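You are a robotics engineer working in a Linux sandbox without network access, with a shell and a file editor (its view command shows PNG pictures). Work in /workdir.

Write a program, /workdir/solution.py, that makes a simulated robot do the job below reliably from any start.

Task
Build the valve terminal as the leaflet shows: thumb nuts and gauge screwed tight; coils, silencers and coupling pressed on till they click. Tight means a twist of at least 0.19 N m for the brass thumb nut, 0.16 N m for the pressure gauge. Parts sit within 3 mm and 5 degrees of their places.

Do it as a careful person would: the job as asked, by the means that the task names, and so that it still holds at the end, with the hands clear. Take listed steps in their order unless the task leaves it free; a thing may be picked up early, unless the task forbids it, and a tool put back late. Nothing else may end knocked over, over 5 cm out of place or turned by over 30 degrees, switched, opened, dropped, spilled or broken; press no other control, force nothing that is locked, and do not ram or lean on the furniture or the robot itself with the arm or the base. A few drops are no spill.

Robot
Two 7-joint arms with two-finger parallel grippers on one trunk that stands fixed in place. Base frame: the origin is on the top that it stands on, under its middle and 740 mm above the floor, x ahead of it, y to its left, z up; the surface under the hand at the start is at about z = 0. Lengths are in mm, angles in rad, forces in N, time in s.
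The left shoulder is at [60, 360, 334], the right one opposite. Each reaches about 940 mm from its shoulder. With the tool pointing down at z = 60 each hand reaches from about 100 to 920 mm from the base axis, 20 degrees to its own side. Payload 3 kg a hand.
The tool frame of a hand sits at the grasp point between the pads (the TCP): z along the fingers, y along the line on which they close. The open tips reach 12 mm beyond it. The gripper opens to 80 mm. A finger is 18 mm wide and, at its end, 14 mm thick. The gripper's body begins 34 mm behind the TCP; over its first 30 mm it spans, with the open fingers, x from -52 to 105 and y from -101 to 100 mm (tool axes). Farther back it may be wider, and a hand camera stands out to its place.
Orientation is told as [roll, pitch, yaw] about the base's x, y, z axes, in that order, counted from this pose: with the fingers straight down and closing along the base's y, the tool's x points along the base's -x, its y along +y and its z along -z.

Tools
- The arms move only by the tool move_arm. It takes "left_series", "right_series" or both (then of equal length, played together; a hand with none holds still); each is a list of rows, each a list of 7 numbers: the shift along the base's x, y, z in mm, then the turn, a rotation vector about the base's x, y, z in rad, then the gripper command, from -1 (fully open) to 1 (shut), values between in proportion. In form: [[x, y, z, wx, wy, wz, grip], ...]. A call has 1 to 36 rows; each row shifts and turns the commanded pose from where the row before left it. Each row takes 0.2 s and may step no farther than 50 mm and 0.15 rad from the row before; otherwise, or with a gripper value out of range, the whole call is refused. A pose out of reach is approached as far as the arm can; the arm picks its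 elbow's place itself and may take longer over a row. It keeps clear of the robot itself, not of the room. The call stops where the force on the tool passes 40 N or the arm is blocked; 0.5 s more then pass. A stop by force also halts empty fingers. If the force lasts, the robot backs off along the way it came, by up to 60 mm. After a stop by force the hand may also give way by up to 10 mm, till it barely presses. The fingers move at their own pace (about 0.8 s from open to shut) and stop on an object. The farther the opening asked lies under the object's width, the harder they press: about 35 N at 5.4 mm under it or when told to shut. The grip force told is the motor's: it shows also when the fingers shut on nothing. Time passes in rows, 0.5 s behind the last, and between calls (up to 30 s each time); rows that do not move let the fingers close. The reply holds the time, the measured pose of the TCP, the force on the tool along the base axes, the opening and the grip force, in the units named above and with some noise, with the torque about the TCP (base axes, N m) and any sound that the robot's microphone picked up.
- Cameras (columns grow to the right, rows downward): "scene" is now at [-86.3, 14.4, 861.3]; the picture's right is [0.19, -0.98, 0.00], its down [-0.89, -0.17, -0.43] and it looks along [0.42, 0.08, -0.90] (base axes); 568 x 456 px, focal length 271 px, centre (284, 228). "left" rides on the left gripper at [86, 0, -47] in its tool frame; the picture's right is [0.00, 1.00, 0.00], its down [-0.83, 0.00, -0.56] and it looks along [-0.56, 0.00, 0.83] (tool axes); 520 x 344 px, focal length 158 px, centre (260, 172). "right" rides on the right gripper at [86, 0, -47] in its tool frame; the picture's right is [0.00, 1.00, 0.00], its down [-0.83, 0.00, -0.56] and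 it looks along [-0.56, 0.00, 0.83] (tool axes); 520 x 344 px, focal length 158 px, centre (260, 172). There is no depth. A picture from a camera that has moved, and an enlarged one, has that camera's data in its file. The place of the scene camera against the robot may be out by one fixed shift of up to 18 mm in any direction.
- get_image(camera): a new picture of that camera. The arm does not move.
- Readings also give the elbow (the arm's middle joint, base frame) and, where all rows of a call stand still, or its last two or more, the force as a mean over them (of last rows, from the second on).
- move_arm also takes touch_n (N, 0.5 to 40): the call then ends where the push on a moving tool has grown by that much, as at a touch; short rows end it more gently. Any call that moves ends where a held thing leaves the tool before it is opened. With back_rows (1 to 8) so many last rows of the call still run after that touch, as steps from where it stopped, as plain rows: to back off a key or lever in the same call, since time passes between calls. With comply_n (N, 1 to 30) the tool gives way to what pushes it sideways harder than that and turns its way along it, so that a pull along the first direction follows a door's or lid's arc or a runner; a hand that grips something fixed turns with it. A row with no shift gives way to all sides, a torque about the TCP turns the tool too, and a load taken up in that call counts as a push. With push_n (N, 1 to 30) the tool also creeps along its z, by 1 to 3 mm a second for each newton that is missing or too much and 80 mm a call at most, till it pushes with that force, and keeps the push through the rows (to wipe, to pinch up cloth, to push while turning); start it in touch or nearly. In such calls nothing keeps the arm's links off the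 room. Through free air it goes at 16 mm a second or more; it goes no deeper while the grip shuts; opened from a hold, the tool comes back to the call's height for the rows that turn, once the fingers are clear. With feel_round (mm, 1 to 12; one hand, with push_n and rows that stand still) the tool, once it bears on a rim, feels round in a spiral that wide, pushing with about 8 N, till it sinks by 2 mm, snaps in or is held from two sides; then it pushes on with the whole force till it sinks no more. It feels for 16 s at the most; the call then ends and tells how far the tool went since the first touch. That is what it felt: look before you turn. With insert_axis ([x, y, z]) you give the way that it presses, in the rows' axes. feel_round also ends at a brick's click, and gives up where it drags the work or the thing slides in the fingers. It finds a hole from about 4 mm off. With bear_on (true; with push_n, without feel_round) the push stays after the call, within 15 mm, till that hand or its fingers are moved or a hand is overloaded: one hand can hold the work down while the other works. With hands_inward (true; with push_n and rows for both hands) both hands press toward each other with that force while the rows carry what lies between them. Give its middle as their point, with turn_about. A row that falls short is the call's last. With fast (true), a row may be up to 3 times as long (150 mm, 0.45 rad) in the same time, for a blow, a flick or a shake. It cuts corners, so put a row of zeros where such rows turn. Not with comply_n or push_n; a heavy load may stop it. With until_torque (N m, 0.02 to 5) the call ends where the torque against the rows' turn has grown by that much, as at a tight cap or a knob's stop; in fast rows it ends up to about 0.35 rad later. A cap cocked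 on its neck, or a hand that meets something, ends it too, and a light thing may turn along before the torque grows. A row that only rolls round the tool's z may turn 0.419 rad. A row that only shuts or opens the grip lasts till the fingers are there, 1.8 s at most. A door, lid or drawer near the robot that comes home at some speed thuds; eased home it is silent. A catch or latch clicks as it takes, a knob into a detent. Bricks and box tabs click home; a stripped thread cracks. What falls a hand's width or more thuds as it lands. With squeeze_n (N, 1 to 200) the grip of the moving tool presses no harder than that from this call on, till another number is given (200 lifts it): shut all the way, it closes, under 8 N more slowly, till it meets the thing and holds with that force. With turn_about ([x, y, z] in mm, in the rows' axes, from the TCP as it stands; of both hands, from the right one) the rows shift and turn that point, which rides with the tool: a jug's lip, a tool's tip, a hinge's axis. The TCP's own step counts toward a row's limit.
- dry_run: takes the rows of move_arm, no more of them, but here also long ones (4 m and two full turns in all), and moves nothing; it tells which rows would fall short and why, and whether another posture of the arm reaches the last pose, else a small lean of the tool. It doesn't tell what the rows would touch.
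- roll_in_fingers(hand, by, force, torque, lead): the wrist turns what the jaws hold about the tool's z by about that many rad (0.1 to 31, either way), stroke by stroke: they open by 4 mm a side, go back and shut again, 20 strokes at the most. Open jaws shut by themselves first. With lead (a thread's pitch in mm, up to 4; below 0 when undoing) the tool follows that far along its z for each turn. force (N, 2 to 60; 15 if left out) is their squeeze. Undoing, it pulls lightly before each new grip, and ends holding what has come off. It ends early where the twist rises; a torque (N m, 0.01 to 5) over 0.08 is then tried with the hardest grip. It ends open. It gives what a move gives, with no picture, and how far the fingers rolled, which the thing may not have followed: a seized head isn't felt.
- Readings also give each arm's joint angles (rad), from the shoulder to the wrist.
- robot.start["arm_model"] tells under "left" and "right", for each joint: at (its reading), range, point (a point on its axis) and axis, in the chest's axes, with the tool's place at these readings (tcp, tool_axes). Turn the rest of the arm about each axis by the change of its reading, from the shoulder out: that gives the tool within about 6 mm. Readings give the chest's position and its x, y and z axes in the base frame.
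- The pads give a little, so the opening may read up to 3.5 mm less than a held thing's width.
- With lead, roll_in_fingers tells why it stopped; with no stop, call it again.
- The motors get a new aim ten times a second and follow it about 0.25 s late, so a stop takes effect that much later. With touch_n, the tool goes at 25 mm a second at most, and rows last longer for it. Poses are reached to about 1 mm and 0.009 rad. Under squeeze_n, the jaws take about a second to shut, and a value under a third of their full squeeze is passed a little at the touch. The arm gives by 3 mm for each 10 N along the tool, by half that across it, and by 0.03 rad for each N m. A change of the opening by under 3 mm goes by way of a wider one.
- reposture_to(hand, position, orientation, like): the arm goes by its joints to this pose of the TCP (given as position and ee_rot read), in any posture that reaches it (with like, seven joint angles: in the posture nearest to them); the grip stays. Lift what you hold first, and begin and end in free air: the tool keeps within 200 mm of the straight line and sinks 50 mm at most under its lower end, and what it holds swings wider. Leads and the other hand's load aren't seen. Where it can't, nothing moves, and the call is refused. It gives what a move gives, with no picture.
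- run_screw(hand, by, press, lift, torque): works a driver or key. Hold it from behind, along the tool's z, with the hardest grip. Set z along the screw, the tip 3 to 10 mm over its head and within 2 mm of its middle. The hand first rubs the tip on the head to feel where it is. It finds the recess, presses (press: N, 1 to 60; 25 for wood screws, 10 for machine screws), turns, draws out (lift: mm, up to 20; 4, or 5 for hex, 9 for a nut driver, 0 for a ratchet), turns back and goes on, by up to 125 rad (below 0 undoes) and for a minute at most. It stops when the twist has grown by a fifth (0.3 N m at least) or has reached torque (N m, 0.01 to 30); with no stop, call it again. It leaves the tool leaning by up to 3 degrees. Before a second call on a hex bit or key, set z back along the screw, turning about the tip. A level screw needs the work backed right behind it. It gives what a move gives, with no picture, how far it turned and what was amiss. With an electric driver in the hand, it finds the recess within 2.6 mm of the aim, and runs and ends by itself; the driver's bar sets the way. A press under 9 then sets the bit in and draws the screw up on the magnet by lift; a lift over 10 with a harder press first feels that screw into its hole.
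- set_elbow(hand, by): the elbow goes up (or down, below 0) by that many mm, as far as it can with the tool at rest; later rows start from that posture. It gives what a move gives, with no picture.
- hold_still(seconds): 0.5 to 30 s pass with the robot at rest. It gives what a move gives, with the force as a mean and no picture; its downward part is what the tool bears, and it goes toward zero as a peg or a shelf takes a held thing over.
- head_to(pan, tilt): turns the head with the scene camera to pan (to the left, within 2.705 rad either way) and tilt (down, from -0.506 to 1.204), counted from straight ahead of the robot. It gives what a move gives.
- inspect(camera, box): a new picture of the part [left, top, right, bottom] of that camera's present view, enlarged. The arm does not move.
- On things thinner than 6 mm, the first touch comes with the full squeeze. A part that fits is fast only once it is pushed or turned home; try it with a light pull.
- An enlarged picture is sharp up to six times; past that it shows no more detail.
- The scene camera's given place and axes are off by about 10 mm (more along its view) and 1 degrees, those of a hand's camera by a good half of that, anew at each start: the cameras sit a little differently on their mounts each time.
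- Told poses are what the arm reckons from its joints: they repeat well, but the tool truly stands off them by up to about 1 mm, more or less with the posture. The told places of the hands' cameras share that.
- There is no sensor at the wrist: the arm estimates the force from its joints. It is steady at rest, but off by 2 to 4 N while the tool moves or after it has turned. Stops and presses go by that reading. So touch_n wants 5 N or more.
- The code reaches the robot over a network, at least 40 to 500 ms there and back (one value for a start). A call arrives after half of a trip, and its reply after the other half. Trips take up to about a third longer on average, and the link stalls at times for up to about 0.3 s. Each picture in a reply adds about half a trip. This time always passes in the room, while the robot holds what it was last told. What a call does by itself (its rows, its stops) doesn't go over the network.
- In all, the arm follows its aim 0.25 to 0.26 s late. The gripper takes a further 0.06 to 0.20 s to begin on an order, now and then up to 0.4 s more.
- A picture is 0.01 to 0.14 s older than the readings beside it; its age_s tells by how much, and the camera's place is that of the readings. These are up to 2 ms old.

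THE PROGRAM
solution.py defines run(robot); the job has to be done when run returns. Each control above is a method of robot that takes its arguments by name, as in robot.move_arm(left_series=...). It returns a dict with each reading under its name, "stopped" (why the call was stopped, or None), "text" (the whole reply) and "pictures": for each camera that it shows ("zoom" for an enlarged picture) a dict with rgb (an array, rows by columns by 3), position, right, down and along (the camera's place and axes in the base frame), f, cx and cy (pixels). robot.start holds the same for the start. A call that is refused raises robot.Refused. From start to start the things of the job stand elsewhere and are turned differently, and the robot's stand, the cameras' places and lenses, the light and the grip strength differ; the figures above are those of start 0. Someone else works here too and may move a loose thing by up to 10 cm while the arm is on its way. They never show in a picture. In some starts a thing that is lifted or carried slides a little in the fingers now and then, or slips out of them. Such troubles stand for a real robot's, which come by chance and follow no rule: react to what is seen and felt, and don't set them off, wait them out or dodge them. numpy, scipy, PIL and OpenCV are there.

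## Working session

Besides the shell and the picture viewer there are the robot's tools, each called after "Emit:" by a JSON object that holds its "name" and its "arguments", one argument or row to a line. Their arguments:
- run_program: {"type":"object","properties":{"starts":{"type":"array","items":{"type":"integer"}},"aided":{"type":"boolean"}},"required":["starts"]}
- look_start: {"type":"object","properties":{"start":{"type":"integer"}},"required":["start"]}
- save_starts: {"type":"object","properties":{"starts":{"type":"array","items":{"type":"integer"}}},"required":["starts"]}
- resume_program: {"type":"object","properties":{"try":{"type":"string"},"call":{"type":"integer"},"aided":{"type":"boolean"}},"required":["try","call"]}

Start 0 reads:
time_s: 0.0
left_position: [529.1, 413.3, 273.1]
left_ee_rot: [0.0, 0.002, -0.003]
left_force: [0.0, 0.0, 0.0]
left_wrist_torque: [0.0, 0.0, 0.0]
left_opening: 80.0
left_gripper_force: 0.0
left_joint angles: [-0.147, -0.15, 0.033, 2.403, 0.005, 0.888, -0.12]
left_elbow: [94.0, 361.9, 659.1]
right_position: [542.4, -116.9, 289.6]
right_ee_rot: [0.0, 0.0, 0.0]
right_force: [0.0, 0.0, 0.0]
right_wrist_torque: [0.0, 0.0, 0.0]
right_opening: 80.0
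right_gripper_force: 0.1
right_joint angles: [0.384, 0.023, 0.082, 2.155, -0.002, 0.963, 0.468]
right_elbow: [139.7, -319.9, 648.0]
chest position: [-0.0, -0.0, 334.0]
chest axes: [[1.0, 0.0, 0.0], [0.0, 1.0, 0.0], [0.0, 0.0, 1.0]]
head pan, tilt: [0.192, 1.131]
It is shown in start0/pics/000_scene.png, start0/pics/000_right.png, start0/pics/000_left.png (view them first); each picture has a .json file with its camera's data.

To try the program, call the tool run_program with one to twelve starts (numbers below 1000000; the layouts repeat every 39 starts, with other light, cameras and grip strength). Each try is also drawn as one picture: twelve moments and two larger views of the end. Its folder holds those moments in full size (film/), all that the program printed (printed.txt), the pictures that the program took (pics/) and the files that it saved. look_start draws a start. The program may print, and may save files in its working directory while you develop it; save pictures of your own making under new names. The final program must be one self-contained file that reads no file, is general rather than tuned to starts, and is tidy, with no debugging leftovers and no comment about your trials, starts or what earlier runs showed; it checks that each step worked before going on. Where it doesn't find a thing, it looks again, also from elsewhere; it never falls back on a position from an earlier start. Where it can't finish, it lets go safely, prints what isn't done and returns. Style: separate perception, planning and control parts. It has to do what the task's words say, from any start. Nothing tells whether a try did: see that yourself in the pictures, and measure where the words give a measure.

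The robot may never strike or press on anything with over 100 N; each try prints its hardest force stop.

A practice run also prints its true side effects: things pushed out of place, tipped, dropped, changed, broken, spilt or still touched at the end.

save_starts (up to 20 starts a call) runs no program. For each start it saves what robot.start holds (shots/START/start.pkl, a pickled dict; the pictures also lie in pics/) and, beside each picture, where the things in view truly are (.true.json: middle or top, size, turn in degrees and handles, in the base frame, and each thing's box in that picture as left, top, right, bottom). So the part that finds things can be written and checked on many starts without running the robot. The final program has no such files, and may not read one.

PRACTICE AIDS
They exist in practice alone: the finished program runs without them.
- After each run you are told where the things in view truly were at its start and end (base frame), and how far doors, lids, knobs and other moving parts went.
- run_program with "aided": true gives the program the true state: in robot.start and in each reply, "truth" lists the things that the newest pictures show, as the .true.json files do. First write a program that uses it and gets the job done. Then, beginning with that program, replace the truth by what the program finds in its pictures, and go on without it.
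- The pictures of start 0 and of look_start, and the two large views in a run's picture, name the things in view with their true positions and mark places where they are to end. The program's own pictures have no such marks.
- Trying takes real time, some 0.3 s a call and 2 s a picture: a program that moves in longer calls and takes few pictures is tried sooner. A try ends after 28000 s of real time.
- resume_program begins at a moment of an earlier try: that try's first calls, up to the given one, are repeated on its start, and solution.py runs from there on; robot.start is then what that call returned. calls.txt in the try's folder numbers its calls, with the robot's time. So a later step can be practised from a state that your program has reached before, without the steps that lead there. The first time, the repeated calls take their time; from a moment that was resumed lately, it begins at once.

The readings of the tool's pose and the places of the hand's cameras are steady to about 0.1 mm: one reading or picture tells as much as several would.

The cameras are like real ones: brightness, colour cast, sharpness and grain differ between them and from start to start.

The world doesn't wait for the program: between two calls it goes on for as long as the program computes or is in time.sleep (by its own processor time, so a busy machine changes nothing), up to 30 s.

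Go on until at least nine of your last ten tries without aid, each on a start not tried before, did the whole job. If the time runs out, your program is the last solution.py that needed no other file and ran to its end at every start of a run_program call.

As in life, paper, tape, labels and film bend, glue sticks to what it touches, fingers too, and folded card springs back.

```bash
cd /workdir; ls -laR . | head -50; cat start0/pics/*.json; nproc; free -g; python3 -c "import cv2, scipy, numpy; print(cv2.__version__, scipy.__version__, numpy.__version__)"
```

```text
.:
total 16
drwxr-xr-x  4 agent agent 4096 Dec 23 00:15 .
drwxr-xr-x 22 root  root  4096 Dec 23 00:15 ..
drwxr-xr-x  2 agent agent 4096 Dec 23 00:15 pics
drwxr-xr-x  3 agent agent 4096 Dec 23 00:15 start0

./pics:
total 8
drwxr-xr-x 2 agent agent 4096 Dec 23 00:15 .
drwxr-xr-x 4 agent agent 4096 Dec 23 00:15 ..

./start0:
total 12
drwxr-xr-x 3 agent agent 4096 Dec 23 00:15 .
drwxr-xr-x 4 agent agent 4096 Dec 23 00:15 ..
drwxr-xr-x 2 agent agent 4096 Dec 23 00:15 pics

./start0/pics:
total 1000
drwxr-xr-x 2 agent agent   4096 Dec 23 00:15 .
drwxr-xr-x 3 agent agent   4096 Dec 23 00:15 ..
-rw-r--r-- 1 agent agent    191 Jan  1  1970 000_left.json
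-rw-r--r-- 1 agent agent 304837 Jan  1  1970 000_left.png
-rw-r--r-- 1 agent agent    195 Jan  1  1970 000_right.json
-rw-r--r-- 1 agent agent 260532 Jan  1  1970 000_right.png
-rw-r--r-- 1 agent agent    194 Jan  1  1970 000_scene.json
-rw-r--r-- 1 agent agent 430183 Jan  1  1970 000_scene.png
{"position": [443.6, 413.8, 321.8], "right": [0.003, 1.0, -0.001], "down": [0.8275, -0.002, 0.5615], "along": [0.5615, -0.0025, -0.8275], "f": 158.0, "cx": 260.0, "cy": 172.0, "age_s": 0.019}{"position": [457.4, -117.0, 336.8], "right": [-0.0006, 1.0, -0.0015], "down": [0.8269, 0.0013, 0.5624], "along": [0.5624, -0.0009, -0.8269], "f": 158.0, "cx": 260.0, "cy": 172.0, "age_s": 0.042}{"position": [-86.3, 14.4, 861.3], "right": [0.1916, -0.9815, 0.0], "down": [-0.8878, -0.1733, -0.4264], "along": [0.4185, 0.0817, -0.9045], "f": 271.2, "cx": 284.0, "cy": 228.0, "age_s": 0.034}2
               total        used        free      shared  buff/cache   available
Mem:               3           0           3           0           0           3
Swap:              0           0           0
4.12.0 1.16.1 2.3.5
```

View /workdir/start0/pics/000_scene.png

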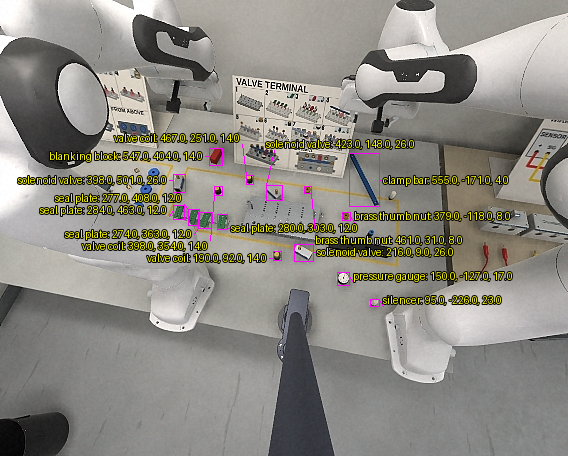

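View /workdir/start0/pics/000_right.png

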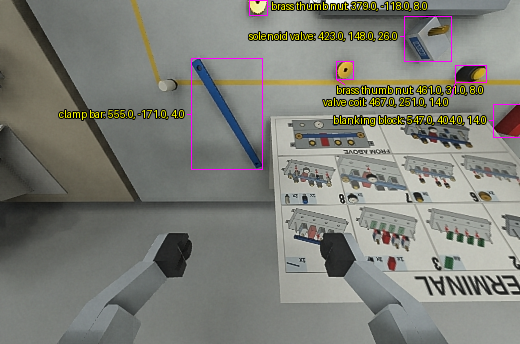

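View /workdir/start0/pics/000_left.png

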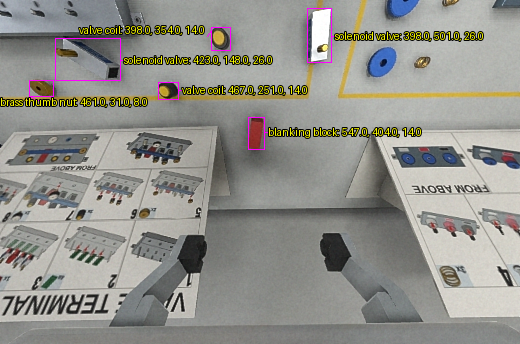

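Emit:
{"name": "save_starts", "arguments": {
  "starts": [0,1,2,3,4,5,6,7,8,9,10,11,12,13,14,15,16,17,18,19]
}}

```text
shots/0: start.pkl, pics/000_scene.true.json, pics/000_right.true.json, pics/000_left.true.json
shots/1: start.pkl, pics/000_scene.true.json, pics/000_right.true.json, pics/000_left.true.json
shots/2: start.pkl, pics/000_scene.true.json, pics/000_right.true.json, pics/000_left.true.json
shots/3: start.pkl, pics/000_scene.true.json, pics/000_right.true.json, pics/000_left.true.json
shots/4: start.pkl, pics/000_scene.true.json, pics/000_right.true.json, pics/000_left.true.json
shots/5: start.pkl, pics/000_scene.true.json, pics/000_right.true.json, pics/000_left.true.json
shots/6: start.pkl, pics/000_scene.true.json, pics/000_right.true.json, pics/000_left.true.json
shots/7: start.pkl, pics/000_scene.true.json, pics/000_right.true.json, pics/000_left.true.json
shots/8: start.pkl, pics/000_scene.true.json, pics/000_right.true.json, pics/000_left.true.json
shots/9: start.pkl, pics/000_scene.true.json, pics/000_right.true.json, pics/000_left.true.json
shots/10: start.pkl, pics/000_scene.true.json, pics/000_right.true.json, pics/000_left.true.json
shots/11: start.pkl, pics/000_scene.true.json, pics/000_right.true.json, pics/000_left.true.json
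shots/12: start.pkl, pics/000_scene.true.json, pics/000_right.true.json, pics/000_left.true.json
shots/13: start.pkl, pics/000_scene.true.json, pics/000_right.true.json, pics/000_left.true.json
shots/14: start.pkl, pics/000_scene.true.json, pics/000_right.true.json, pics/000_left.true.json
shots/15: start.pkl, pics/000_scene.true.json, pics/000_right.true.json, pics/000_left.true.json
shots/16: start.pkl, pics/000_scene.true.json, pics/000_right.true.json, pics/000_left.true.json
shots/17: start.pkl, pics/000_scene.true.json, pics/000_right.true.json, pics/000_left.true.json
shots/18: start.pkl, pics/000_scene.true.json, pics/000_right.true.json, pics/000_left.true.json
shots/19: start.pkl, pics/000_scene.true.json, pics/000_right.true.json, pics/000_left.true.json
```

Emit:
{"name": "look_start", "arguments": {
  "start": 1
}}

```text
time_s: 0.0
left_position: [470.8, 253.6, 290.8]
left_ee_rot: [0.0, 0.0, 0.0]
left_force: [0.0, 0.0, 0.0]
left_wrist_torque: [0.0, 0.0, 0.0]
left_opening: 80.1
left_gripper_force: 0.1
left_joint angles: [0.007, -0.33, 0.241, 2.527, 0.096, 0.939, 0.178]
left_elbow: [32.9, 339.9, 659.0]
right_position: [624.8, -303.4, 280.1]
right_ee_rot: [0.0, 0.0, 0.0]
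right_force: [0.0, 0.0, 0.0]
right_wrist_torque: [0.0, 0.0, 0.0]
right_opening: 80.1
right_gripper_force: 0.0
right_joint angles: [0.08, 0.112, 0.019, 2.066, -0.003, 0.962, 0.103]
right_elbow: [176.8, -349.0, 639.1]
chest position: [-0.1, 0.1, 334.0]
chest axes: [[1.0, 0.0, 0.0], [0.0, 1.0, 0.0], [0.0, 0.0, 1.0]]
head pan, tilt: [0.086, 1.117]
pictures: runs/002_start1/pics/000_scene.png, runs/002_start1/pics/000_right.png, runs/002_start1/pics/000_left.png
```

```bash
cd /workdir; ls -R shots/0 runs; for c in scene left right; do python3 -c "
import json
d=json.load(open('shots/0/pics/000_$c.true.json'))
print(type(d))
if isinstance(d,dict):
  for k,v in d.items():
    if isinstance(v,list):
      print(k)
      for x in v: print('  ',x)
    else: print(k,v)
else:
  for x in d: print(x)
"; done; python3 -c "
import pickle
d=pickle.load(open('shots/0/start.pkl','rb'))
for k,v in d.items():
  if k!='pictures': print(k,repr(v))
print(d['pictures'].keys(), {k:(v if k!='rgb' else v.shape) for k,v in d['pictures']['scene'].items()})
"
```

```text
runs:
002_start1

runs/002_start1:
pics

runs/002_start1/pics:
000_left.json
000_left.png
000_right.json
000_right.png
000_scene.json
000_scene.png

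shots/0:
pics
start.pkl

shots/0/pics:
000_left.json
000_left.png
000_left.true.json
000_right.json
000_right.png
000_right.true.json
000_scene.json
000_scene.png
000_scene.true.json
<class 'dict'>
time_s 0.0
things
   {'name': 'seal plate', 'centre': [280.0, 303.0, 12.0], 'size': [24.0, 56.0, 4.0], 'yaw': -83.0, 'tilt': 0, 'foot_top_z': [10.0, 14.0], 'box': [217, 214, 227, 229]}
   {'name': 'solenoid valve', 'centre': [216.0, 9.0, 26.0], 'size': [24.0, 56.0, 51.0], 'yaw': -21.0, 'tilt': 0, 'foot_top_z': [0.0, 51.0], 'box': [294, 244, 313, 261]}
   {'name': 'seal plate', 'centre': [274.0, 363.0, 12.0], 'size': [24.0, 56.0, 4.0], 'yaw': -96.0, 'tilt': 0, 'foot_top_z': [10.0, 14.0], 'box': [198, 212, 211, 228]}
   {'name': 'solenoid valve', 'centre': [423.0, 148.0, 26.0], 'size': [24.0, 56.0, 51.0], 'yaw': 143.0, 'tilt': 0, 'foot_top_z': [0.0, 51.0], 'box': [266, 185, 282, 200]}
   {'name': 'seal plate', 'centre': [277.0, 408.0, 12.0], 'size': [24.0, 56.0, 4.0], 'yaw': -88.0, 'tilt': 0, 'foot_top_z': [10.0, 14.0], 'box': [188, 209, 199, 225]}
   {'name': 'blanking block', 'centre': [547.0, 404.0, 14.0], 'size': [24.0, 56.0, 28.0], 'yaw': -99.0, 'tilt': 0, 'foot_top_z': [0.0, 28.0], 'box': [209, 148, 222, 165]}
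   {'name': 'seal plate', 'centre': [284.0, 463.0, 12.0], 'size': [24.0, 56.0, 4.0], 'yaw': -87.0, 'tilt': 0, 'foot_top_z': [10.0, 14.0], 'box': [173, 205, 184, 219]}
   {'name': 'solenoid valve', 'centre': [398.0, 501.0, 26.0], 'size': [24.0, 56.0, 51.0], 'yaw': -82.0, 'tilt': 0, 'foot_top_z': [0.0, 51.0], 'box': [173, 174, 185, 192]}
   {'name': 'clamp bar', 'centre': [555.0, -171.0, 4.0], 'size': [240.0, 16.0, 8.0], 'yaw': 27.0, 'tilt': 0, 'foot_top_z': [0.0, 8.0], 'box': [349, 153, 379, 206]}
   {'name': 'brass thumb nut', 'centre': [461.0, 31.0, 8.0], 'size': [25.0, 25.0, 15.0], 'yaw': -10.0, 'tilt': 0, 'foot_top_z': [0.0, 15.0], 'box': [304, 186, 311, 193]}
   {'name': 'brass thumb nut', 'centre': [379.0, -118.0, 8.0], 'size': [25.0, 25.0, 15.0], 'yaw': 164.0, 'tilt': 0, 'foot_top_z': [0.0, 15.0], 'box': [342, 212, 350, 220]}
   {'name': 'valve coil', 'centre': [467.0, 251.0, 14.0], 'size': [25.0, 25.0, 27.0], 'yaw': -45.0, 'tilt': 0, 'foot_top_z': [0.0, 27.0], 'box': [246, 175, 253, 184]}
   {'name': 'valve coil', 'centre': [190.0, 92.0, 14.0], 'size': [25.0, 25.0, 27.0], 'yaw': 84.0, 'tilt': 0, 'foot_top_z': [0.0, 27.0], 'box': [273, 251, 281, 260]}
   {'name': 'valve coil', 'centre': [398.0, 354.0, 14.0], 'size': [25.0, 25.0, 27.0], 'yaw': -144.0, 'tilt': 0, 'foot_top_z': [0.0, 27.0], 'box': [214, 186, 222, 195]}
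   {'name': 'pressure gauge', 'centre': [150.0, -127.0, 17.0], 'size': [36.0, 36.0, 33.0], 'yaw': 122.0, 'tilt': 0, 'foot_top_z': [0.0, 33.0], 'box': [337, 272, 349, 285]}
   {'name': 'silencer', 'centre': [95.0, -226.0, 23.0], 'size': [18.0, 18.0, 45.0], 'yaw': 143.0, 'tilt': 0, 'foot_top_z': [0.0, 45.0], 'box': [370, 299, 379, 306]}
<class 'dict'>
time_s 0.0
things
   {'name': 'seal plate', 'centre': [280.0, 303.0, 12.0], 'size': [24.0, 56.0, 4.0], 'yaw': -83.0, 'tilt': 0, 'foot_top_z': [10.0, 14.0]}
   {'name': 'solenoid valve', 'centre': [216.0, 9.0, 26.0], 'size': [24.0, 56.0, 51.0], 'yaw': -21.0, 'tilt': 0, 'foot_top_z': [0.0, 51.0]}
   {'name': 'seal plate', 'centre': [274.0, 363.0, 12.0], 'size': [24.0, 56.0, 4.0], 'yaw': -96.0, 'tilt': 0, 'foot_top_z': [10.0, 14.0]}
   {'name': 'solenoid valve', 'centre': [423.0, 148.0, 26.0], 'size': [24.0, 56.0, 51.0], 'yaw': 143.0, 'tilt': 0, 'foot_top_z': [0.0, 51.0], 'box': [55, 38, 120, 80]}
   {'name': 'seal plate', 'centre': [277.0, 408.0, 12.0], 'size': [24.0, 56.0, 4.0], 'yaw': -88.0, 'tilt': 0, 'foot_top_z': [10.0, 14.0]}
   {'name': 'blanking block', 'centre': [547.0, 404.0, 14.0], 'size': [24.0, 56.0, 28.0], 'yaw': -99.0, 'tilt': 0, 'foot_top_z': [0.0, 28.0], 'box': [248, 117, 264, 149]}
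   {'name': 'seal plate', 'centre': [284.0, 463.0, 12.0], 'size': [24.0, 56.0, 4.0], 'yaw': -87.0, 'tilt': 0, 'foot_top_z': [10.0, 14.0]}
   {'name': 'solenoid valve', 'centre': [398.0, 501.0, 26.0], 'size': [24.0, 56.0, 51.0], 'yaw': -82.0, 'tilt': 0, 'foot_top_z': [0.0, 51.0], 'box': [307, 8, 331, 62]}
   {'name': 'clamp bar', 'centre': [555.0, -171.0, 4.0], 'size': [240.0, 16.0, 8.0], 'yaw': 27.0, 'tilt': 0, 'foot_top_z': [0.0, 8.0]}
   {'name': 'brass thumb nut', 'centre': [461.0, 31.0, 8.0], 'size': [25.0, 25.0, 15.0], 'yaw': -10.0, 'tilt': 0, 'foot_top_z': [0.0, 15.0], 'box': [29, 80, 53, 96]}
   {'name': 'brass thumb nut', 'centre': [379.0, -118.0, 8.0], 'size': [25.0, 25.0, 15.0], 'yaw': 164.0, 'tilt': 0, 'foot_top_z': [0.0, 15.0]}
   {'name': 'valve coil', 'centre': [467.0, 251.0, 14.0], 'size': [25.0, 25.0, 27.0], 'yaw': -45.0, 'tilt': 0, 'foot_top_z': [0.0, 27.0], 'box': [158, 82, 178, 99]}
   {'name': 'valve coil', 'centre': [190.0, 92.0, 14.0], 'size': [25.0, 25.0, 27.0], 'yaw': 84.0, 'tilt': 0, 'foot_top_z': [0.0, 27.0]}
   {'name': 'valve coil', 'centre': [398.0, 354.0, 14.0], 'size': [25.0, 25.0, 27.0], 'yaw': -144.0, 'tilt': 0, 'foot_top_z': [0.0, 27.0], 'box': [211, 27, 230, 50]}
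   {'name': 'pressure gauge', 'centre': [150.0, -127.0, 17.0], 'size': [36.0, 36.0, 33.0], 'yaw': 122.0, 'tilt': 0, 'foot_top_z': [0.0, 33.0]}
   {'name': 'silencer', 'centre': [95.0, -226.0, 23.0], 'size': [18.0, 18.0, 45.0], 'yaw': 143.0, 'tilt': 0, 'foot_top_z': [0.0, 45.0]}
<class 'dict'>
time_s 0.0
things
   {'name': 'seal plate', 'centre': [280.0, 303.0, 12.0], 'size': [24.0, 56.0, 4.0], 'yaw': -83.0, 'tilt': 0, 'foot_top_z': [10.0, 14.0]}
   {'name': 'solenoid valve', 'centre': [216.0, 9.0, 26.0], 'size': [24.0, 56.0, 51.0], 'yaw': -21.0, 'tilt': 0, 'foot_top_z': [0.0, 51.0]}
   {'name': 'seal plate', 'centre': [274.0, 363.0, 12.0], 'size': [24.0, 56.0, 4.0], 'yaw': -96.0, 'tilt': 0, 'foot_top_z': [10.0, 14.0]}
   {'name': 'solenoid valve', 'centre': [423.0, 148.0, 26.0], 'size': [24.0, 56.0, 51.0], 'yaw': 143.0, 'tilt': 0, 'foot_top_z': [0.0, 51.0], 'box': [404, 16, 451, 61]}
   {'name': 'seal plate', 'centre': [277.0, 408.0, 12.0], 'size': [24.0, 56.0, 4.0], 'yaw': -88.0, 'tilt': 0, 'foot_top_z': [10.0, 14.0]}
   {'name': 'blanking block', 'centre': [547.0, 404.0, 14.0], 'size': [24.0, 56.0, 28.0], 'yaw': -99.0, 'tilt': 0, 'foot_top_z': [0.0, 28.0], 'box': [493, 104, 520, 137]}
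   {'name': 'seal plate', 'centre': [284.0, 463.0, 12.0], 'size': [24.0, 56.0, 4.0], 'yaw': -87.0, 'tilt': 0, 'foot_top_z': [10.0, 14.0]}
   {'name': 'solenoid valve', 'centre': [398.0, 501.0, 26.0], 'size': [24.0, 56.0, 51.0], 'yaw': -82.0, 'tilt': 0, 'foot_top_z': [0.0, 51.0]}
   {'name': 'clamp bar', 'centre': [555.0, -171.0, 4.0], 'size': [240.0, 16.0, 8.0], 'yaw': 27.0, 'tilt': 0, 'foot_top_z': [0.0, 8.0], 'box': [191, 58, 262, 169]}
   {'name': 'brass thumb nut', 'centre': [461.0, 31.0, 8.0], 'size': [25.0, 25.0, 15.0], 'yaw': -10.0, 'tilt': 0, 'foot_top_z': [0.0, 15.0], 'box': [336, 61, 353, 79]}
   {'name': 'brass thumb nut', 'centre': [379.0, -118.0, 8.0], 'size': [25.0, 25.0, 15.0], 'yaw': 164.0, 'tilt': 0, 'foot_top_z': [0.0, 15.0], 'box': [249, 0, 267, 15]}
   {'name': 'valve coil', 'centre': [467.0, 251.0, 14.0], 'size': [25.0, 25.0, 27.0], 'yaw': -45.0, 'tilt': 0, 'foot_top_z': [0.0, 27.0], 'box': [455, 65, 486, 82]}
   {'name': 'valve coil', 'centre': [190.0, 92.0, 14.0], 'size': [25.0, 25.0, 27.0], 'yaw': 84.0, 'tilt': 0, 'foot_top_z': [0.0, 27.0]}
   {'name': 'valve coil', 'centre': [398.0, 354.0, 14.0], 'size': [25.0, 25.0, 27.0], 'yaw': -144.0, 'tilt': 0, 'foot_top_z': [0.0, 27.0]}
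   {'name': 'pressure gauge', 'centre': [150.0, -127.0, 17.0], 'size': [36.0, 36.0, 33.0], 'yaw': 122.0, 'tilt': 0, 'foot_top_z': [0.0, 33.0]}
   {'name': 'silencer', 'centre': [95.0, -226.0, 23.0], 'size': [18.0, 18.0, 45.0], 'yaw': 143.0, 'tilt': 0, 'foot_top_z': [0.0, 45.0]}
stopped None
text 'time_s: 0.0\nleft_position: [529.1, 413.3, 273.1]\nleft_ee_rot: [0.0, 0.002, -0.003]\nleft_force: [0.0, 0.0, 0.0]\nleft_wrist_torque: [0.0, 0.0, 0.0]\nleft_opening: 80.0\nleft_gripper_force: 0.0\nleft_joint angles: [-0.147, -0.15, 0.033, 2.403, 0.005, 0.888, -0.12]\nleft_elbow: [94.0, 361.9, 659.1]\nright_position: [542.4, -116.9, 289.6]\nright_ee_rot: [0.0, 0.0, 0.0]\nright_force: [0.0, 0.0, 0.0]\nright_wrist_torque: [0.0, 0.0, 0.0]\nright_opening: 80.0\nright_gripper_force: 0.1\nright_joint angles: [0.384, 0.023, 0.082, 2.155, -0.002, 0.963, 0.468]\nright_elbow: [139.7, -319.9, 648.0]\nchest position: [-0.0, -0.0, 334.0]\nchest axes: [[1.0, 0.0, 0.0], [0.0, 1.0, 0.0], [0.0, 0.0, 1.0]]\nhead pan, tilt: [0.192, 1.131]'
time_s 0.0
left_position [529.1, 413.3, 273.1]
left_ee_rot [0.0, 0.002, -0.003]
left_force [0.0, 0.0, 0.0]
left_wrist_torque [0.0, 0.0, 0.0]
left_opening 80.0
left_gripper_force 0.0
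left_joint angles [-0.147, -0.15, 0.033, 2.403, 0.005, 0.888, -0.12]
left_elbow [94.0, 361.9, 659.1]
right_position [542.4, -116.9, 289.6]
right_ee_rot [0.0, 0.0, 0.0]
right_force [0.0, 0.0, 0.0]
right_wrist_torque [0.0, 0.0, 0.0]
right_opening 80.0
right_gripper_force 0.1
right_joint angles [0.384, 0.023, 0.082, 2.155, -0.002, 0.963, 0.468]
right_elbow [139.7, -319.9, 648.0]
chest position [-0.0, -0.0, 334.0]
chest axes [[1.0, 0.0, 0.0], [0.0, 1.0, 0.0], [0.0, 0.0, 1.0]]
head pan, tilt [0.192, 1.131]
arm_model {'left': {'at': [-0.14713, -0.14957, 0.03368, 2.40402, 0.00593, 0.8882, -0.12078], 'range': [[-2.86234, 2.86234], [-1.72788, 1.72788], [-2.86234, 2.86234], [0.10472, 3.03687], [-2.86234, 2.86234], [-0.57596, 3.12414], [-3.64774, 2.07694]], 'point': [[60.0, 360.0, 0.0], [60.0, 360.0, 0.0], [13.4, 353.1, 312.5], [94.5, 362.3, 324.8], [441.9, 402.9, 146.2], [441.9, 402.9, 146.2], [529.2, 413.2, 39.1]], 'axis': [[0.0, 0.0, -1.0], [-0.1466, 0.9892, 0.0], [0.1474, 0.0218, -0.9888], [-0.1135, 0.9935, 0.005], [-0.7698, -0.0912, 0.6317], [-0.1173, 0.9931, 0.0004], [0.0012, -0.0002, 1.0]], 'slides': [False, False, False, False, False, False, False], 'tcp': [529.1, 413.3, -60.9], 'tool_axes': [[-1.0, 0.0033, 0.0012], [0.0033, 1.0, 0.0002], [-0.0012, 0.0002, -1.0]]}, 'right': {'at': [0.38467, 0.02304, 0.08238, 2.15496, -0.00227, 0.96377, 0.46792], 'range': [[-2.86234, 2.86234], [-1.72788, 1.72788], [-2.86234, 2.86234], [0.10472, 3.03687], [-2.86234, 2.86234], [-0.57596, 3.12414], [-3.64774, 2.07694]], 'point': [[60.0, -360.0, 0.0], [60.0, -360.0, 0.0], [66.8, -357.3, 316.0], [140.4, -320.1, 314.1], [463.9, -156.7, 162.7], [463.9, -156.7, 162.7], [542.4, -117.0, 55.7]], 'axis': [[0.0, 0.0, 1.0], [-0.3753, 0.9269, 0.0], [0.0214, 0.0087, 0.9997], [-0.4502, 0.8929, 0.0019], [0.7328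, 0.3707, -0.5706], [-0.4513, 0.8924, 0.0001], [-0.0002, 0.0, -1.0]], 'slides': [False, False, False, False, False, False, False], 'tcp': [542.4, -117.0, -44.3], 'tool_axes': [[-1.0, -0.0003, 0.0002], [-0.0003, 1.0, 0.0], [-0.0002, 0.0, -1.0]]}}
dict_keys(['scene', 'right', 'left']) {'position': array([-86.3,  14.4, 861.3]), 'right': array([ 0.1916, -0.9815,  0.    ]), 'down': array([-0.8878, -0.1733, -0.4264]), 'along': array([ 0.4185,  0.0817, -0.9045]), 'f': 271.2, 'cx': 284.0, 'cy': 228.0, 'age_s': 0.034, 'rgb': (456, 568, 3)}
```

View /workdir/runs/002_start1/pics/000_scene.png

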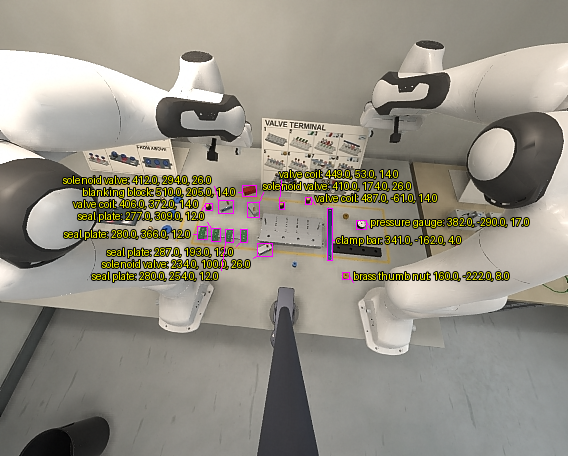

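```bash
cd /workdir; cat > solution.py <<'E'
import numpy as np, pickle
from PIL import Image
def run(robot):
    def sv(r,n):
        p=r['pictures']
        for k,v in p.items():
            Image.fromarray(v['rgb']).save(f'{n}_{k}.png')
            print(n,k,v['rgb'].shape,{a:b for a,b in v.items() if a!='rgb'})
        print(r['text']); print(list(r.keys()))
    sv(robot.inspect(camera='scene',box=[228,68,348,182]),'leaf')
    sv(robot.inspect(camera='scene',box=[235,185,330,261]),'base')
    sv(robot.inspect(camera='scene',box=[160,165,255,241]),'lft')
    sv(robot.inspect(camera='scene',box=[310,145,405,221]),'rgt')
    sv(robot.inspect(camera='scene',box=[310,215,405,291]),'rgt2')
    sv(robot.inspect(camera='right',box=[280,112,380,160]),'above')
    sv(robot.inspect(camera='right',box=[270,110,520,280]),'leafr')
    for t in robot.start.get('truth',[]): print(t)
E
```

```text
(no output)
```

Emit:
{"name": "run_program", "arguments": {
  "starts": [0],
  "aided": true
}}

```text
start 0: the program ran to its end; ended at 2 s after 7 calls; force stops 0; side effects: none; picture: runs/003_start0/film.png
truly, at the start (base frame, mm): seal plate middle [280.0, 303.0, 12.0], turned -83.0 degrees; solenoid valve middle [216.0, 9.0, 26.0], turned -21.0 degrees; seal plate middle [274.0, 363.0, 12.0], turned -96.0 degrees; solenoid valve middle [423.0, 148.0, 26.0], turned 143.0 degrees; seal plate middle [277.0, 408.0, 12.0], turned -88.0 degrees; blanking block middle [547.0, 404.0, 14.0], turned -99.0 degrees; seal plate middle [284.0, 463.0, 12.0], turned -87.0 degrees; solenoid valve middle [398.0, 501.0, 26.0], turned -82.0 degrees; clamp bar middle [555.0, -171.0, 4.0], turned 27.0 degrees; brass thumb nut middle [461.0, 31.0, 8.0], turned -10.0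 degrees; brass thumb nut middle [379.0, -118.0, 8.0], turned 164.0 degrees; valve coil middle [467.0, 251.0, 14.0], turned -45.0 degrees; valve coil middle [190.0, 92.0, 14.0], turned 84.0 degrees; valve coil middle [398.0, 354.0, 14.0], turned -144.0 degrees; pressure gauge middle [150.0, -127.0, 17.0], turned 122.0 degrees; silencer middle [95.0, -226.0, 23.0], turned 143.0 degrees
truly, at the end (base frame, mm): seal plate middle [280.0, 303.0, 12.0], turned -83.0 degrees; solenoid valve middle [216.0, 9.0, 26.0], turned -21.0 degrees; seal plate middle [274.0, 363.0, 12.0], turned -96.0 degrees; solenoid valve middle [423.0, 148.0, 26.0], turned 143.0 degrees; seal plate middle [277.0, 408.0, 12.0], turned -88.0 degrees; blanking block middle [547.0, 404.0, 14.0], turned -99.0 degrees; seal plate middle [284.0, 463.0, 12.0], turned -87.0 degrees; solenoid valve middle [398.0, 501.0, 26.0], turned -82.0 degrees; clamp bar middle [555.0, -171.0, 4.0], turned 27.0 degrees; brass thumb nut middle [461.0, 31.0, 8.0], turned -10.0 degrees; brass thumb nut middle [379.0, -118.0, 8.0], turned 164.0 degrees; valve coil middle [467.0, 251.0, 14.0], turned -45.0 degrees; valve coil middle [190.0, 92.0, 14.0], turned 84.0 degrees; valve coil middle [398.0, 354.0, 14.0], turned -144.0 degrees; pressure gauge middle [150.0, -127.0, 17.0], turned 122.0 degrees; silencer middle [95.0, -226.0, 23.0], turned 143.0 degrees
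ht': array([-6.0e-04,  1.0e+00, -1.5e-03]), 'down': array([0.8269, 0.0014, 0.5624]), 'along': array([ 0.5624, -0.0009, -0.8269]), 'f': 319.8, 'cx': -6.1, 'cy': 125.5, 'age_s': 0.026}
2.02 times; it has an f, cx and cy of its own
['stopped', 'text', '2.02 times; it has an f, cx and cy of its own', 'truth', 'pictures']
{'name': 'seal plate', 'centre': [280.0, 303.0, 12.0], 'size': [24.0, 56.0, 4.0], 'yaw': -83.0, 'tilt': 0, 'foot_top_z': [10.0, 14.0]}
{'name': 'solenoid valve', 'centre': [216.0, 9.0, 26.0], 'size': [24.0, 56.0, 51.0], 'yaw': -21.0, 'tilt': 0, 'foot_top_z': [0.0, 51.0]}
{'name': 'seal plate', 'centre': [274.0, 363.0, 12.0], 'size': [24.0, 56.0, 4.0], 'yaw': -96.0, 'tilt': 0, 'foot_top_z': [10.0, 14.0]}
{'name': 'solenoid valve', 'centre': [423.0, 148.0, 26.0], 'size': [24.0, 56.0, 51.0], 'yaw': 143.0, 'tilt': 0, 'foot_top_z': [0.0, 51.0]}
{'name': 'seal plate', 'centre': [277.0, 408.0, 12.0], 'size': [24.0, 56.0, 4.0], 'yaw': -88.0, 'tilt': 0, 'foot_top_z': [10.0, 14.0]}
{'name': 'blanking block', 'centre': [547.0, 404.0, 14.0], 'size': [24.0, 56.0, 28.0], 'yaw': -99.0, 'tilt': 0, 'foot_top_z': [0.0, 28.0]}
{'name': 'seal plate', 'centre': [284.0, 463.0, 12.0], 'size': [24.0, 56.0, 4.0], 'yaw': -87.0, 'tilt': 0, 'foot_top_z': [10.0, 14.0]}
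{'name': 'solenoid valve', 'centre': [398.0, 501.0, 26.0], 'size': [24.0, 56.0, 51.0], 'yaw': -82.0, 'tilt': 0, 'foot_top_z': [0.0, 51.0]}
{'name': 'clamp bar', 'centre': [555.0, -171.0, 4.0], 'size': [240.0, 16.0, 8.0], 'yaw': 27.0, 'tilt': 0, 'foot_top_z': [0.0, 8.0]}
{'name': 'brass thumb nut', 'centre': [461.0, 31.0, 8.0], 'size': [25.0, 25.0, 15.0], 'yaw': -10.0, 'tilt': 0, 'foot_top_z': [0.0, 15.0]}
{'name': 'brass thumb nut', 'centre': [379.0, -118.0, 8.0], 'size': [25.0, 25.0, 15.0], 'yaw': 164.0, 'tilt': 0, 'foot_top_z': [0.0, 15.0]}
{'name': 'valve coil', 'centre': [467.0, 251.0, 14.0], 'size': [25.0, 25.0, 27.0], 'yaw': -45.0, 'tilt': 0, 'foot_top_z': [0.0, 27.0]}
{'name': 'valve coil', 'centre': [190.0, 92.0, 14.0], 'size': [25.0, 25.0, 27.0], 'yaw': 84.0, 'tilt': 0, 'foot_top_z': [0.0, 27.0]}
{'name': 'valve coil', 'centre': [398.0, 354.0, 14.0], 'size': [25.0, 25.0, 27.0], 'yaw': -144.0, 'tilt': 0, 'foot_top_z': [0.0, 27.0]}
{'name': 'pressure gauge', 'centre': [150.0, -127.0, 17.0], 'size': [36.0, 36.0, 33.0], 'yaw': 122.0, 'tilt': 0, 'foot_top_z': [0.0, 33.0]}
{'name': 'silencer', 'centre': [95.0, -226.0, 23.0], 'size': [18.0, 18.0, 45.0], 'yaw': 143.0, 'tilt': 0, 'foot_top_z': [0.0, 45.0]}
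```

```bash
cd /workdir; ls -R runs/003_start0; head -30 runs/003_start0/printed.txt; cat runs/003_start0/calls.txt
```

```text
runs/003_start0:
above_zoom.png
base_zoom.png
calls.txt
film
film.png
leaf_zoom.png
leafr_zoom.png
lft_zoom.png
pics
printed.txt
rgt2_zoom.png
rgt_zoom.png
solution.py

runs/003_start0/film:
00_0s.png
01_0s.png
02_0s.png
03_0s.png
04_0s.png
05_0s.png
06_2s.png
07_2s.png
08_2s.png
09_2s.png
10_2s.png
11_2s.png

runs/003_start0/pics:
000_left.json
000_left.png
000_right.json
000_right.png
000_scene.json
000_scene.png
001_zoom.json
001_zoom.png
002_zoom.json
002_zoom.png
003_zoom.json
003_zoom.png
004_zoom.json
004_zoom.png
005_zoom.json
005_zoom.png
006_zoom.json
006_zoom.png
007_zoom.json
007_zoom.png
leaf zoom (456, 568, 3) {'position': array([-86.3,  14.4, 861.3]), 'right': array([ 0.1916, -0.9815,  0.    ]), 'down': array([-0.8878, -0.1733, -0.4264]), 'along': array([ 0.4185,  0.0817, -0.9045]), 'f': 1084.8, 'cx': 268.0, 'cy': 640.0, 'age_s': 0.014}
4.00 times; it has an f, cx and cy of its own
['stopped', 'text', '4.00 times; it has an f, cx and cy of its own', 'truth', 'pictures']
base zoom (456, 568, 3) {'position': array([-86.3,  14.4, 861.3]), 'right': array([ 0.1916, -0.9815,  0.    ]), 'down': array([-0.8878, -0.1733, -0.4264]), 'along': array([ 0.4185,  0.0817, -0.9045]), 'f': 1621.5, 'cx': 293.0, 'cy': 257.9, 'age_s': 0.025}
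5.98 times; it has an f, cx and cy of its own
['stopped', 'text', '5.98 times; it has an f, cx and cy of its own', 'truth', 'pictures']
lft zoom (456, 568, 3) {'position': array([-86.3,  14.4, 861.3]), 'right': array([ 0.1916, -0.9815,  0.    ]), 'down': array([-0.8878, -0.1733, -0.4264]), 'along': array([ 0.4185,  0.0817, -0.9045]), 'f': 1621.5, 'cx': 741.4, 'cy': 377.5, 'age_s': 0.043}
5.98 times; it has an f, cx and cy of its own
['stopped', 'text', '5.98 times; it has an f, cx and cy of its own', 'truth', 'pictures']
rgt zoom (456, 568, 3) {'position': array([-86.3,  14.4, 861.3]), 'right': array([ 0.1916, -0.9815,  0.    ]), 'down': array([-0.8878, -0.1733, -0.4264]), 'along': array([ 0.4185,  0.0817, -0.9045]), 'f': 1621.5, 'cx': -155.5, 'cy': 497.1, 'age_s': 0.027}
5.98 times; it has an f, cx and cy of its own
['stopped', 'text', '5.98 times; it has an f, cx and cy of its own', 'truth', 'pictures']
rgt2 zoom (456, 568, 3) {'position': array([-86.3,  14.4, 861.3]), 'right': array([ 0.1916, -0.9815,  0.    ]), 'down': array([-0.8878, -0.1733, -0.4264]), 'along': array([ 0.4185,  0.0817, -0.9045]), 'f': 1621.5, 'cx': -155.5, 'cy': 78.5, 'age_s': 0.038}
5.98 times; it has an f, cx and cy of its own
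['stopped', 'text', '5.98 times; it has an f, cx and cy of its own', 'truth', 'pictures']
above zoom (344, 520, 3) {'position': array([ 457.4, -117. ,  336.7]), 'right': array([-6.0e-04,  1.0e+00, -1.5e-03]), 'down': array([0.8269, 0.0014, 0.5624]), 'along': array([ 0.5624, -0.001 , -0.8269]), 'f': 821.7, 'cx': -104.0, 'cy': 359.2, 'age_s': 0.041}
5.20 times; it has an f, cx and cy of its own
['stopped', 'text', '5.20 times; it has an f, cx and cy of its own', 'truth', 'pictures']
leafr zoom (344, 520, 3) {'position': array([ 457.4, -117. ,  336.8]), 'right': array([-6.0e-04,  1.0e+00, -1.5e-03]), 'down': array([0.8269, 0.0014, 0.5624]), 'along': array([ 0.5624, -0.0009, -0.8269]), 'f': 319.8, 'cx': -6.1, 'cy': 125.5, 'age_s': 0.026}
2.02 times; it has an f, cx and cy of its own
['stopped', 'text', '2.02 times; it has an f, cx and cy of its own', 'truth', 'pictures']
{'name': 'seal plate', 'centre': [280.0, 303.0, 12.0], 'size': [24.0, 56.0, 4.0], 'yaw': -83.0, 'tilt': 0, 'foot_top_z': [10.0, 14.0]}
{'name': 'solenoid valve', 'centre': [216.0, 9.0, 26.0], 'size': [24.0, 56.0, 51.0], 'yaw': -21.0, 'tilt': 0, 'foot_top_z': [0.0, 51.0]}
{'name': 'seal plate', 'centre': [274.0, 363.0, 12.0], 'size': [24.0, 56.0, 4.0], 'yaw': -96.0, 'tilt': 0, 'foot_top_z': [10.0, 14.0]}
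{'name': 'solenoid valve', 'centre': [423.0, 148.0, 26.0], 'size': [24.0, 56.0, 51.0], 'yaw': 143.0, 'tilt': 0, 'foot_top_z': [0.0, 51.0]}
{'name': 'seal plate', 'centre': [277.0, 408.0, 12.0], 'size': [24.0, 56.0, 4.0], 'yaw': -88.0, 'tilt': 0, 'foot_top_z': [10.0, 14.0]}
{'name': 'blanking block', 'centre': [547.0, 404.0, 14.0], 'size': [24.0, 56.0, 28.0], 'yaw': -99.0, 'tilt': 0, 'foot_top_z': [0.0, 28.0]}
{'name': 'seal plate', 'centre': [284.0, 463.0, 12.0], 'size': [24.0, 56.0, 4.0], 'yaw': -87.0, 'tilt': 0, 'foot_top_z': [10.0, 14.0]}
{'name': 'solenoid valve', 'centre': [398.0, 501.0, 26.0], 'size': [24.0, 56.0, 51.0], 'yaw': -82.0, 'tilt': 0, 'foot_top_z': [0.0, 51.0]}
{'name': 'clamp bar', 'centre': [555.0, -171.0, 4.0], 'size': [240.0, 16.0, 8.0], 'yaw': 27.0, 'tilt': 0, 'foot_top_z': [0.0, 8.0]}
1 0.1 s inspect
2 0.4 s inspect
3 0.7 s inspect
4 1.1 s inspect
5 1.4 s inspect
6 1.8 s inspect
7 2.0 s inspect
```

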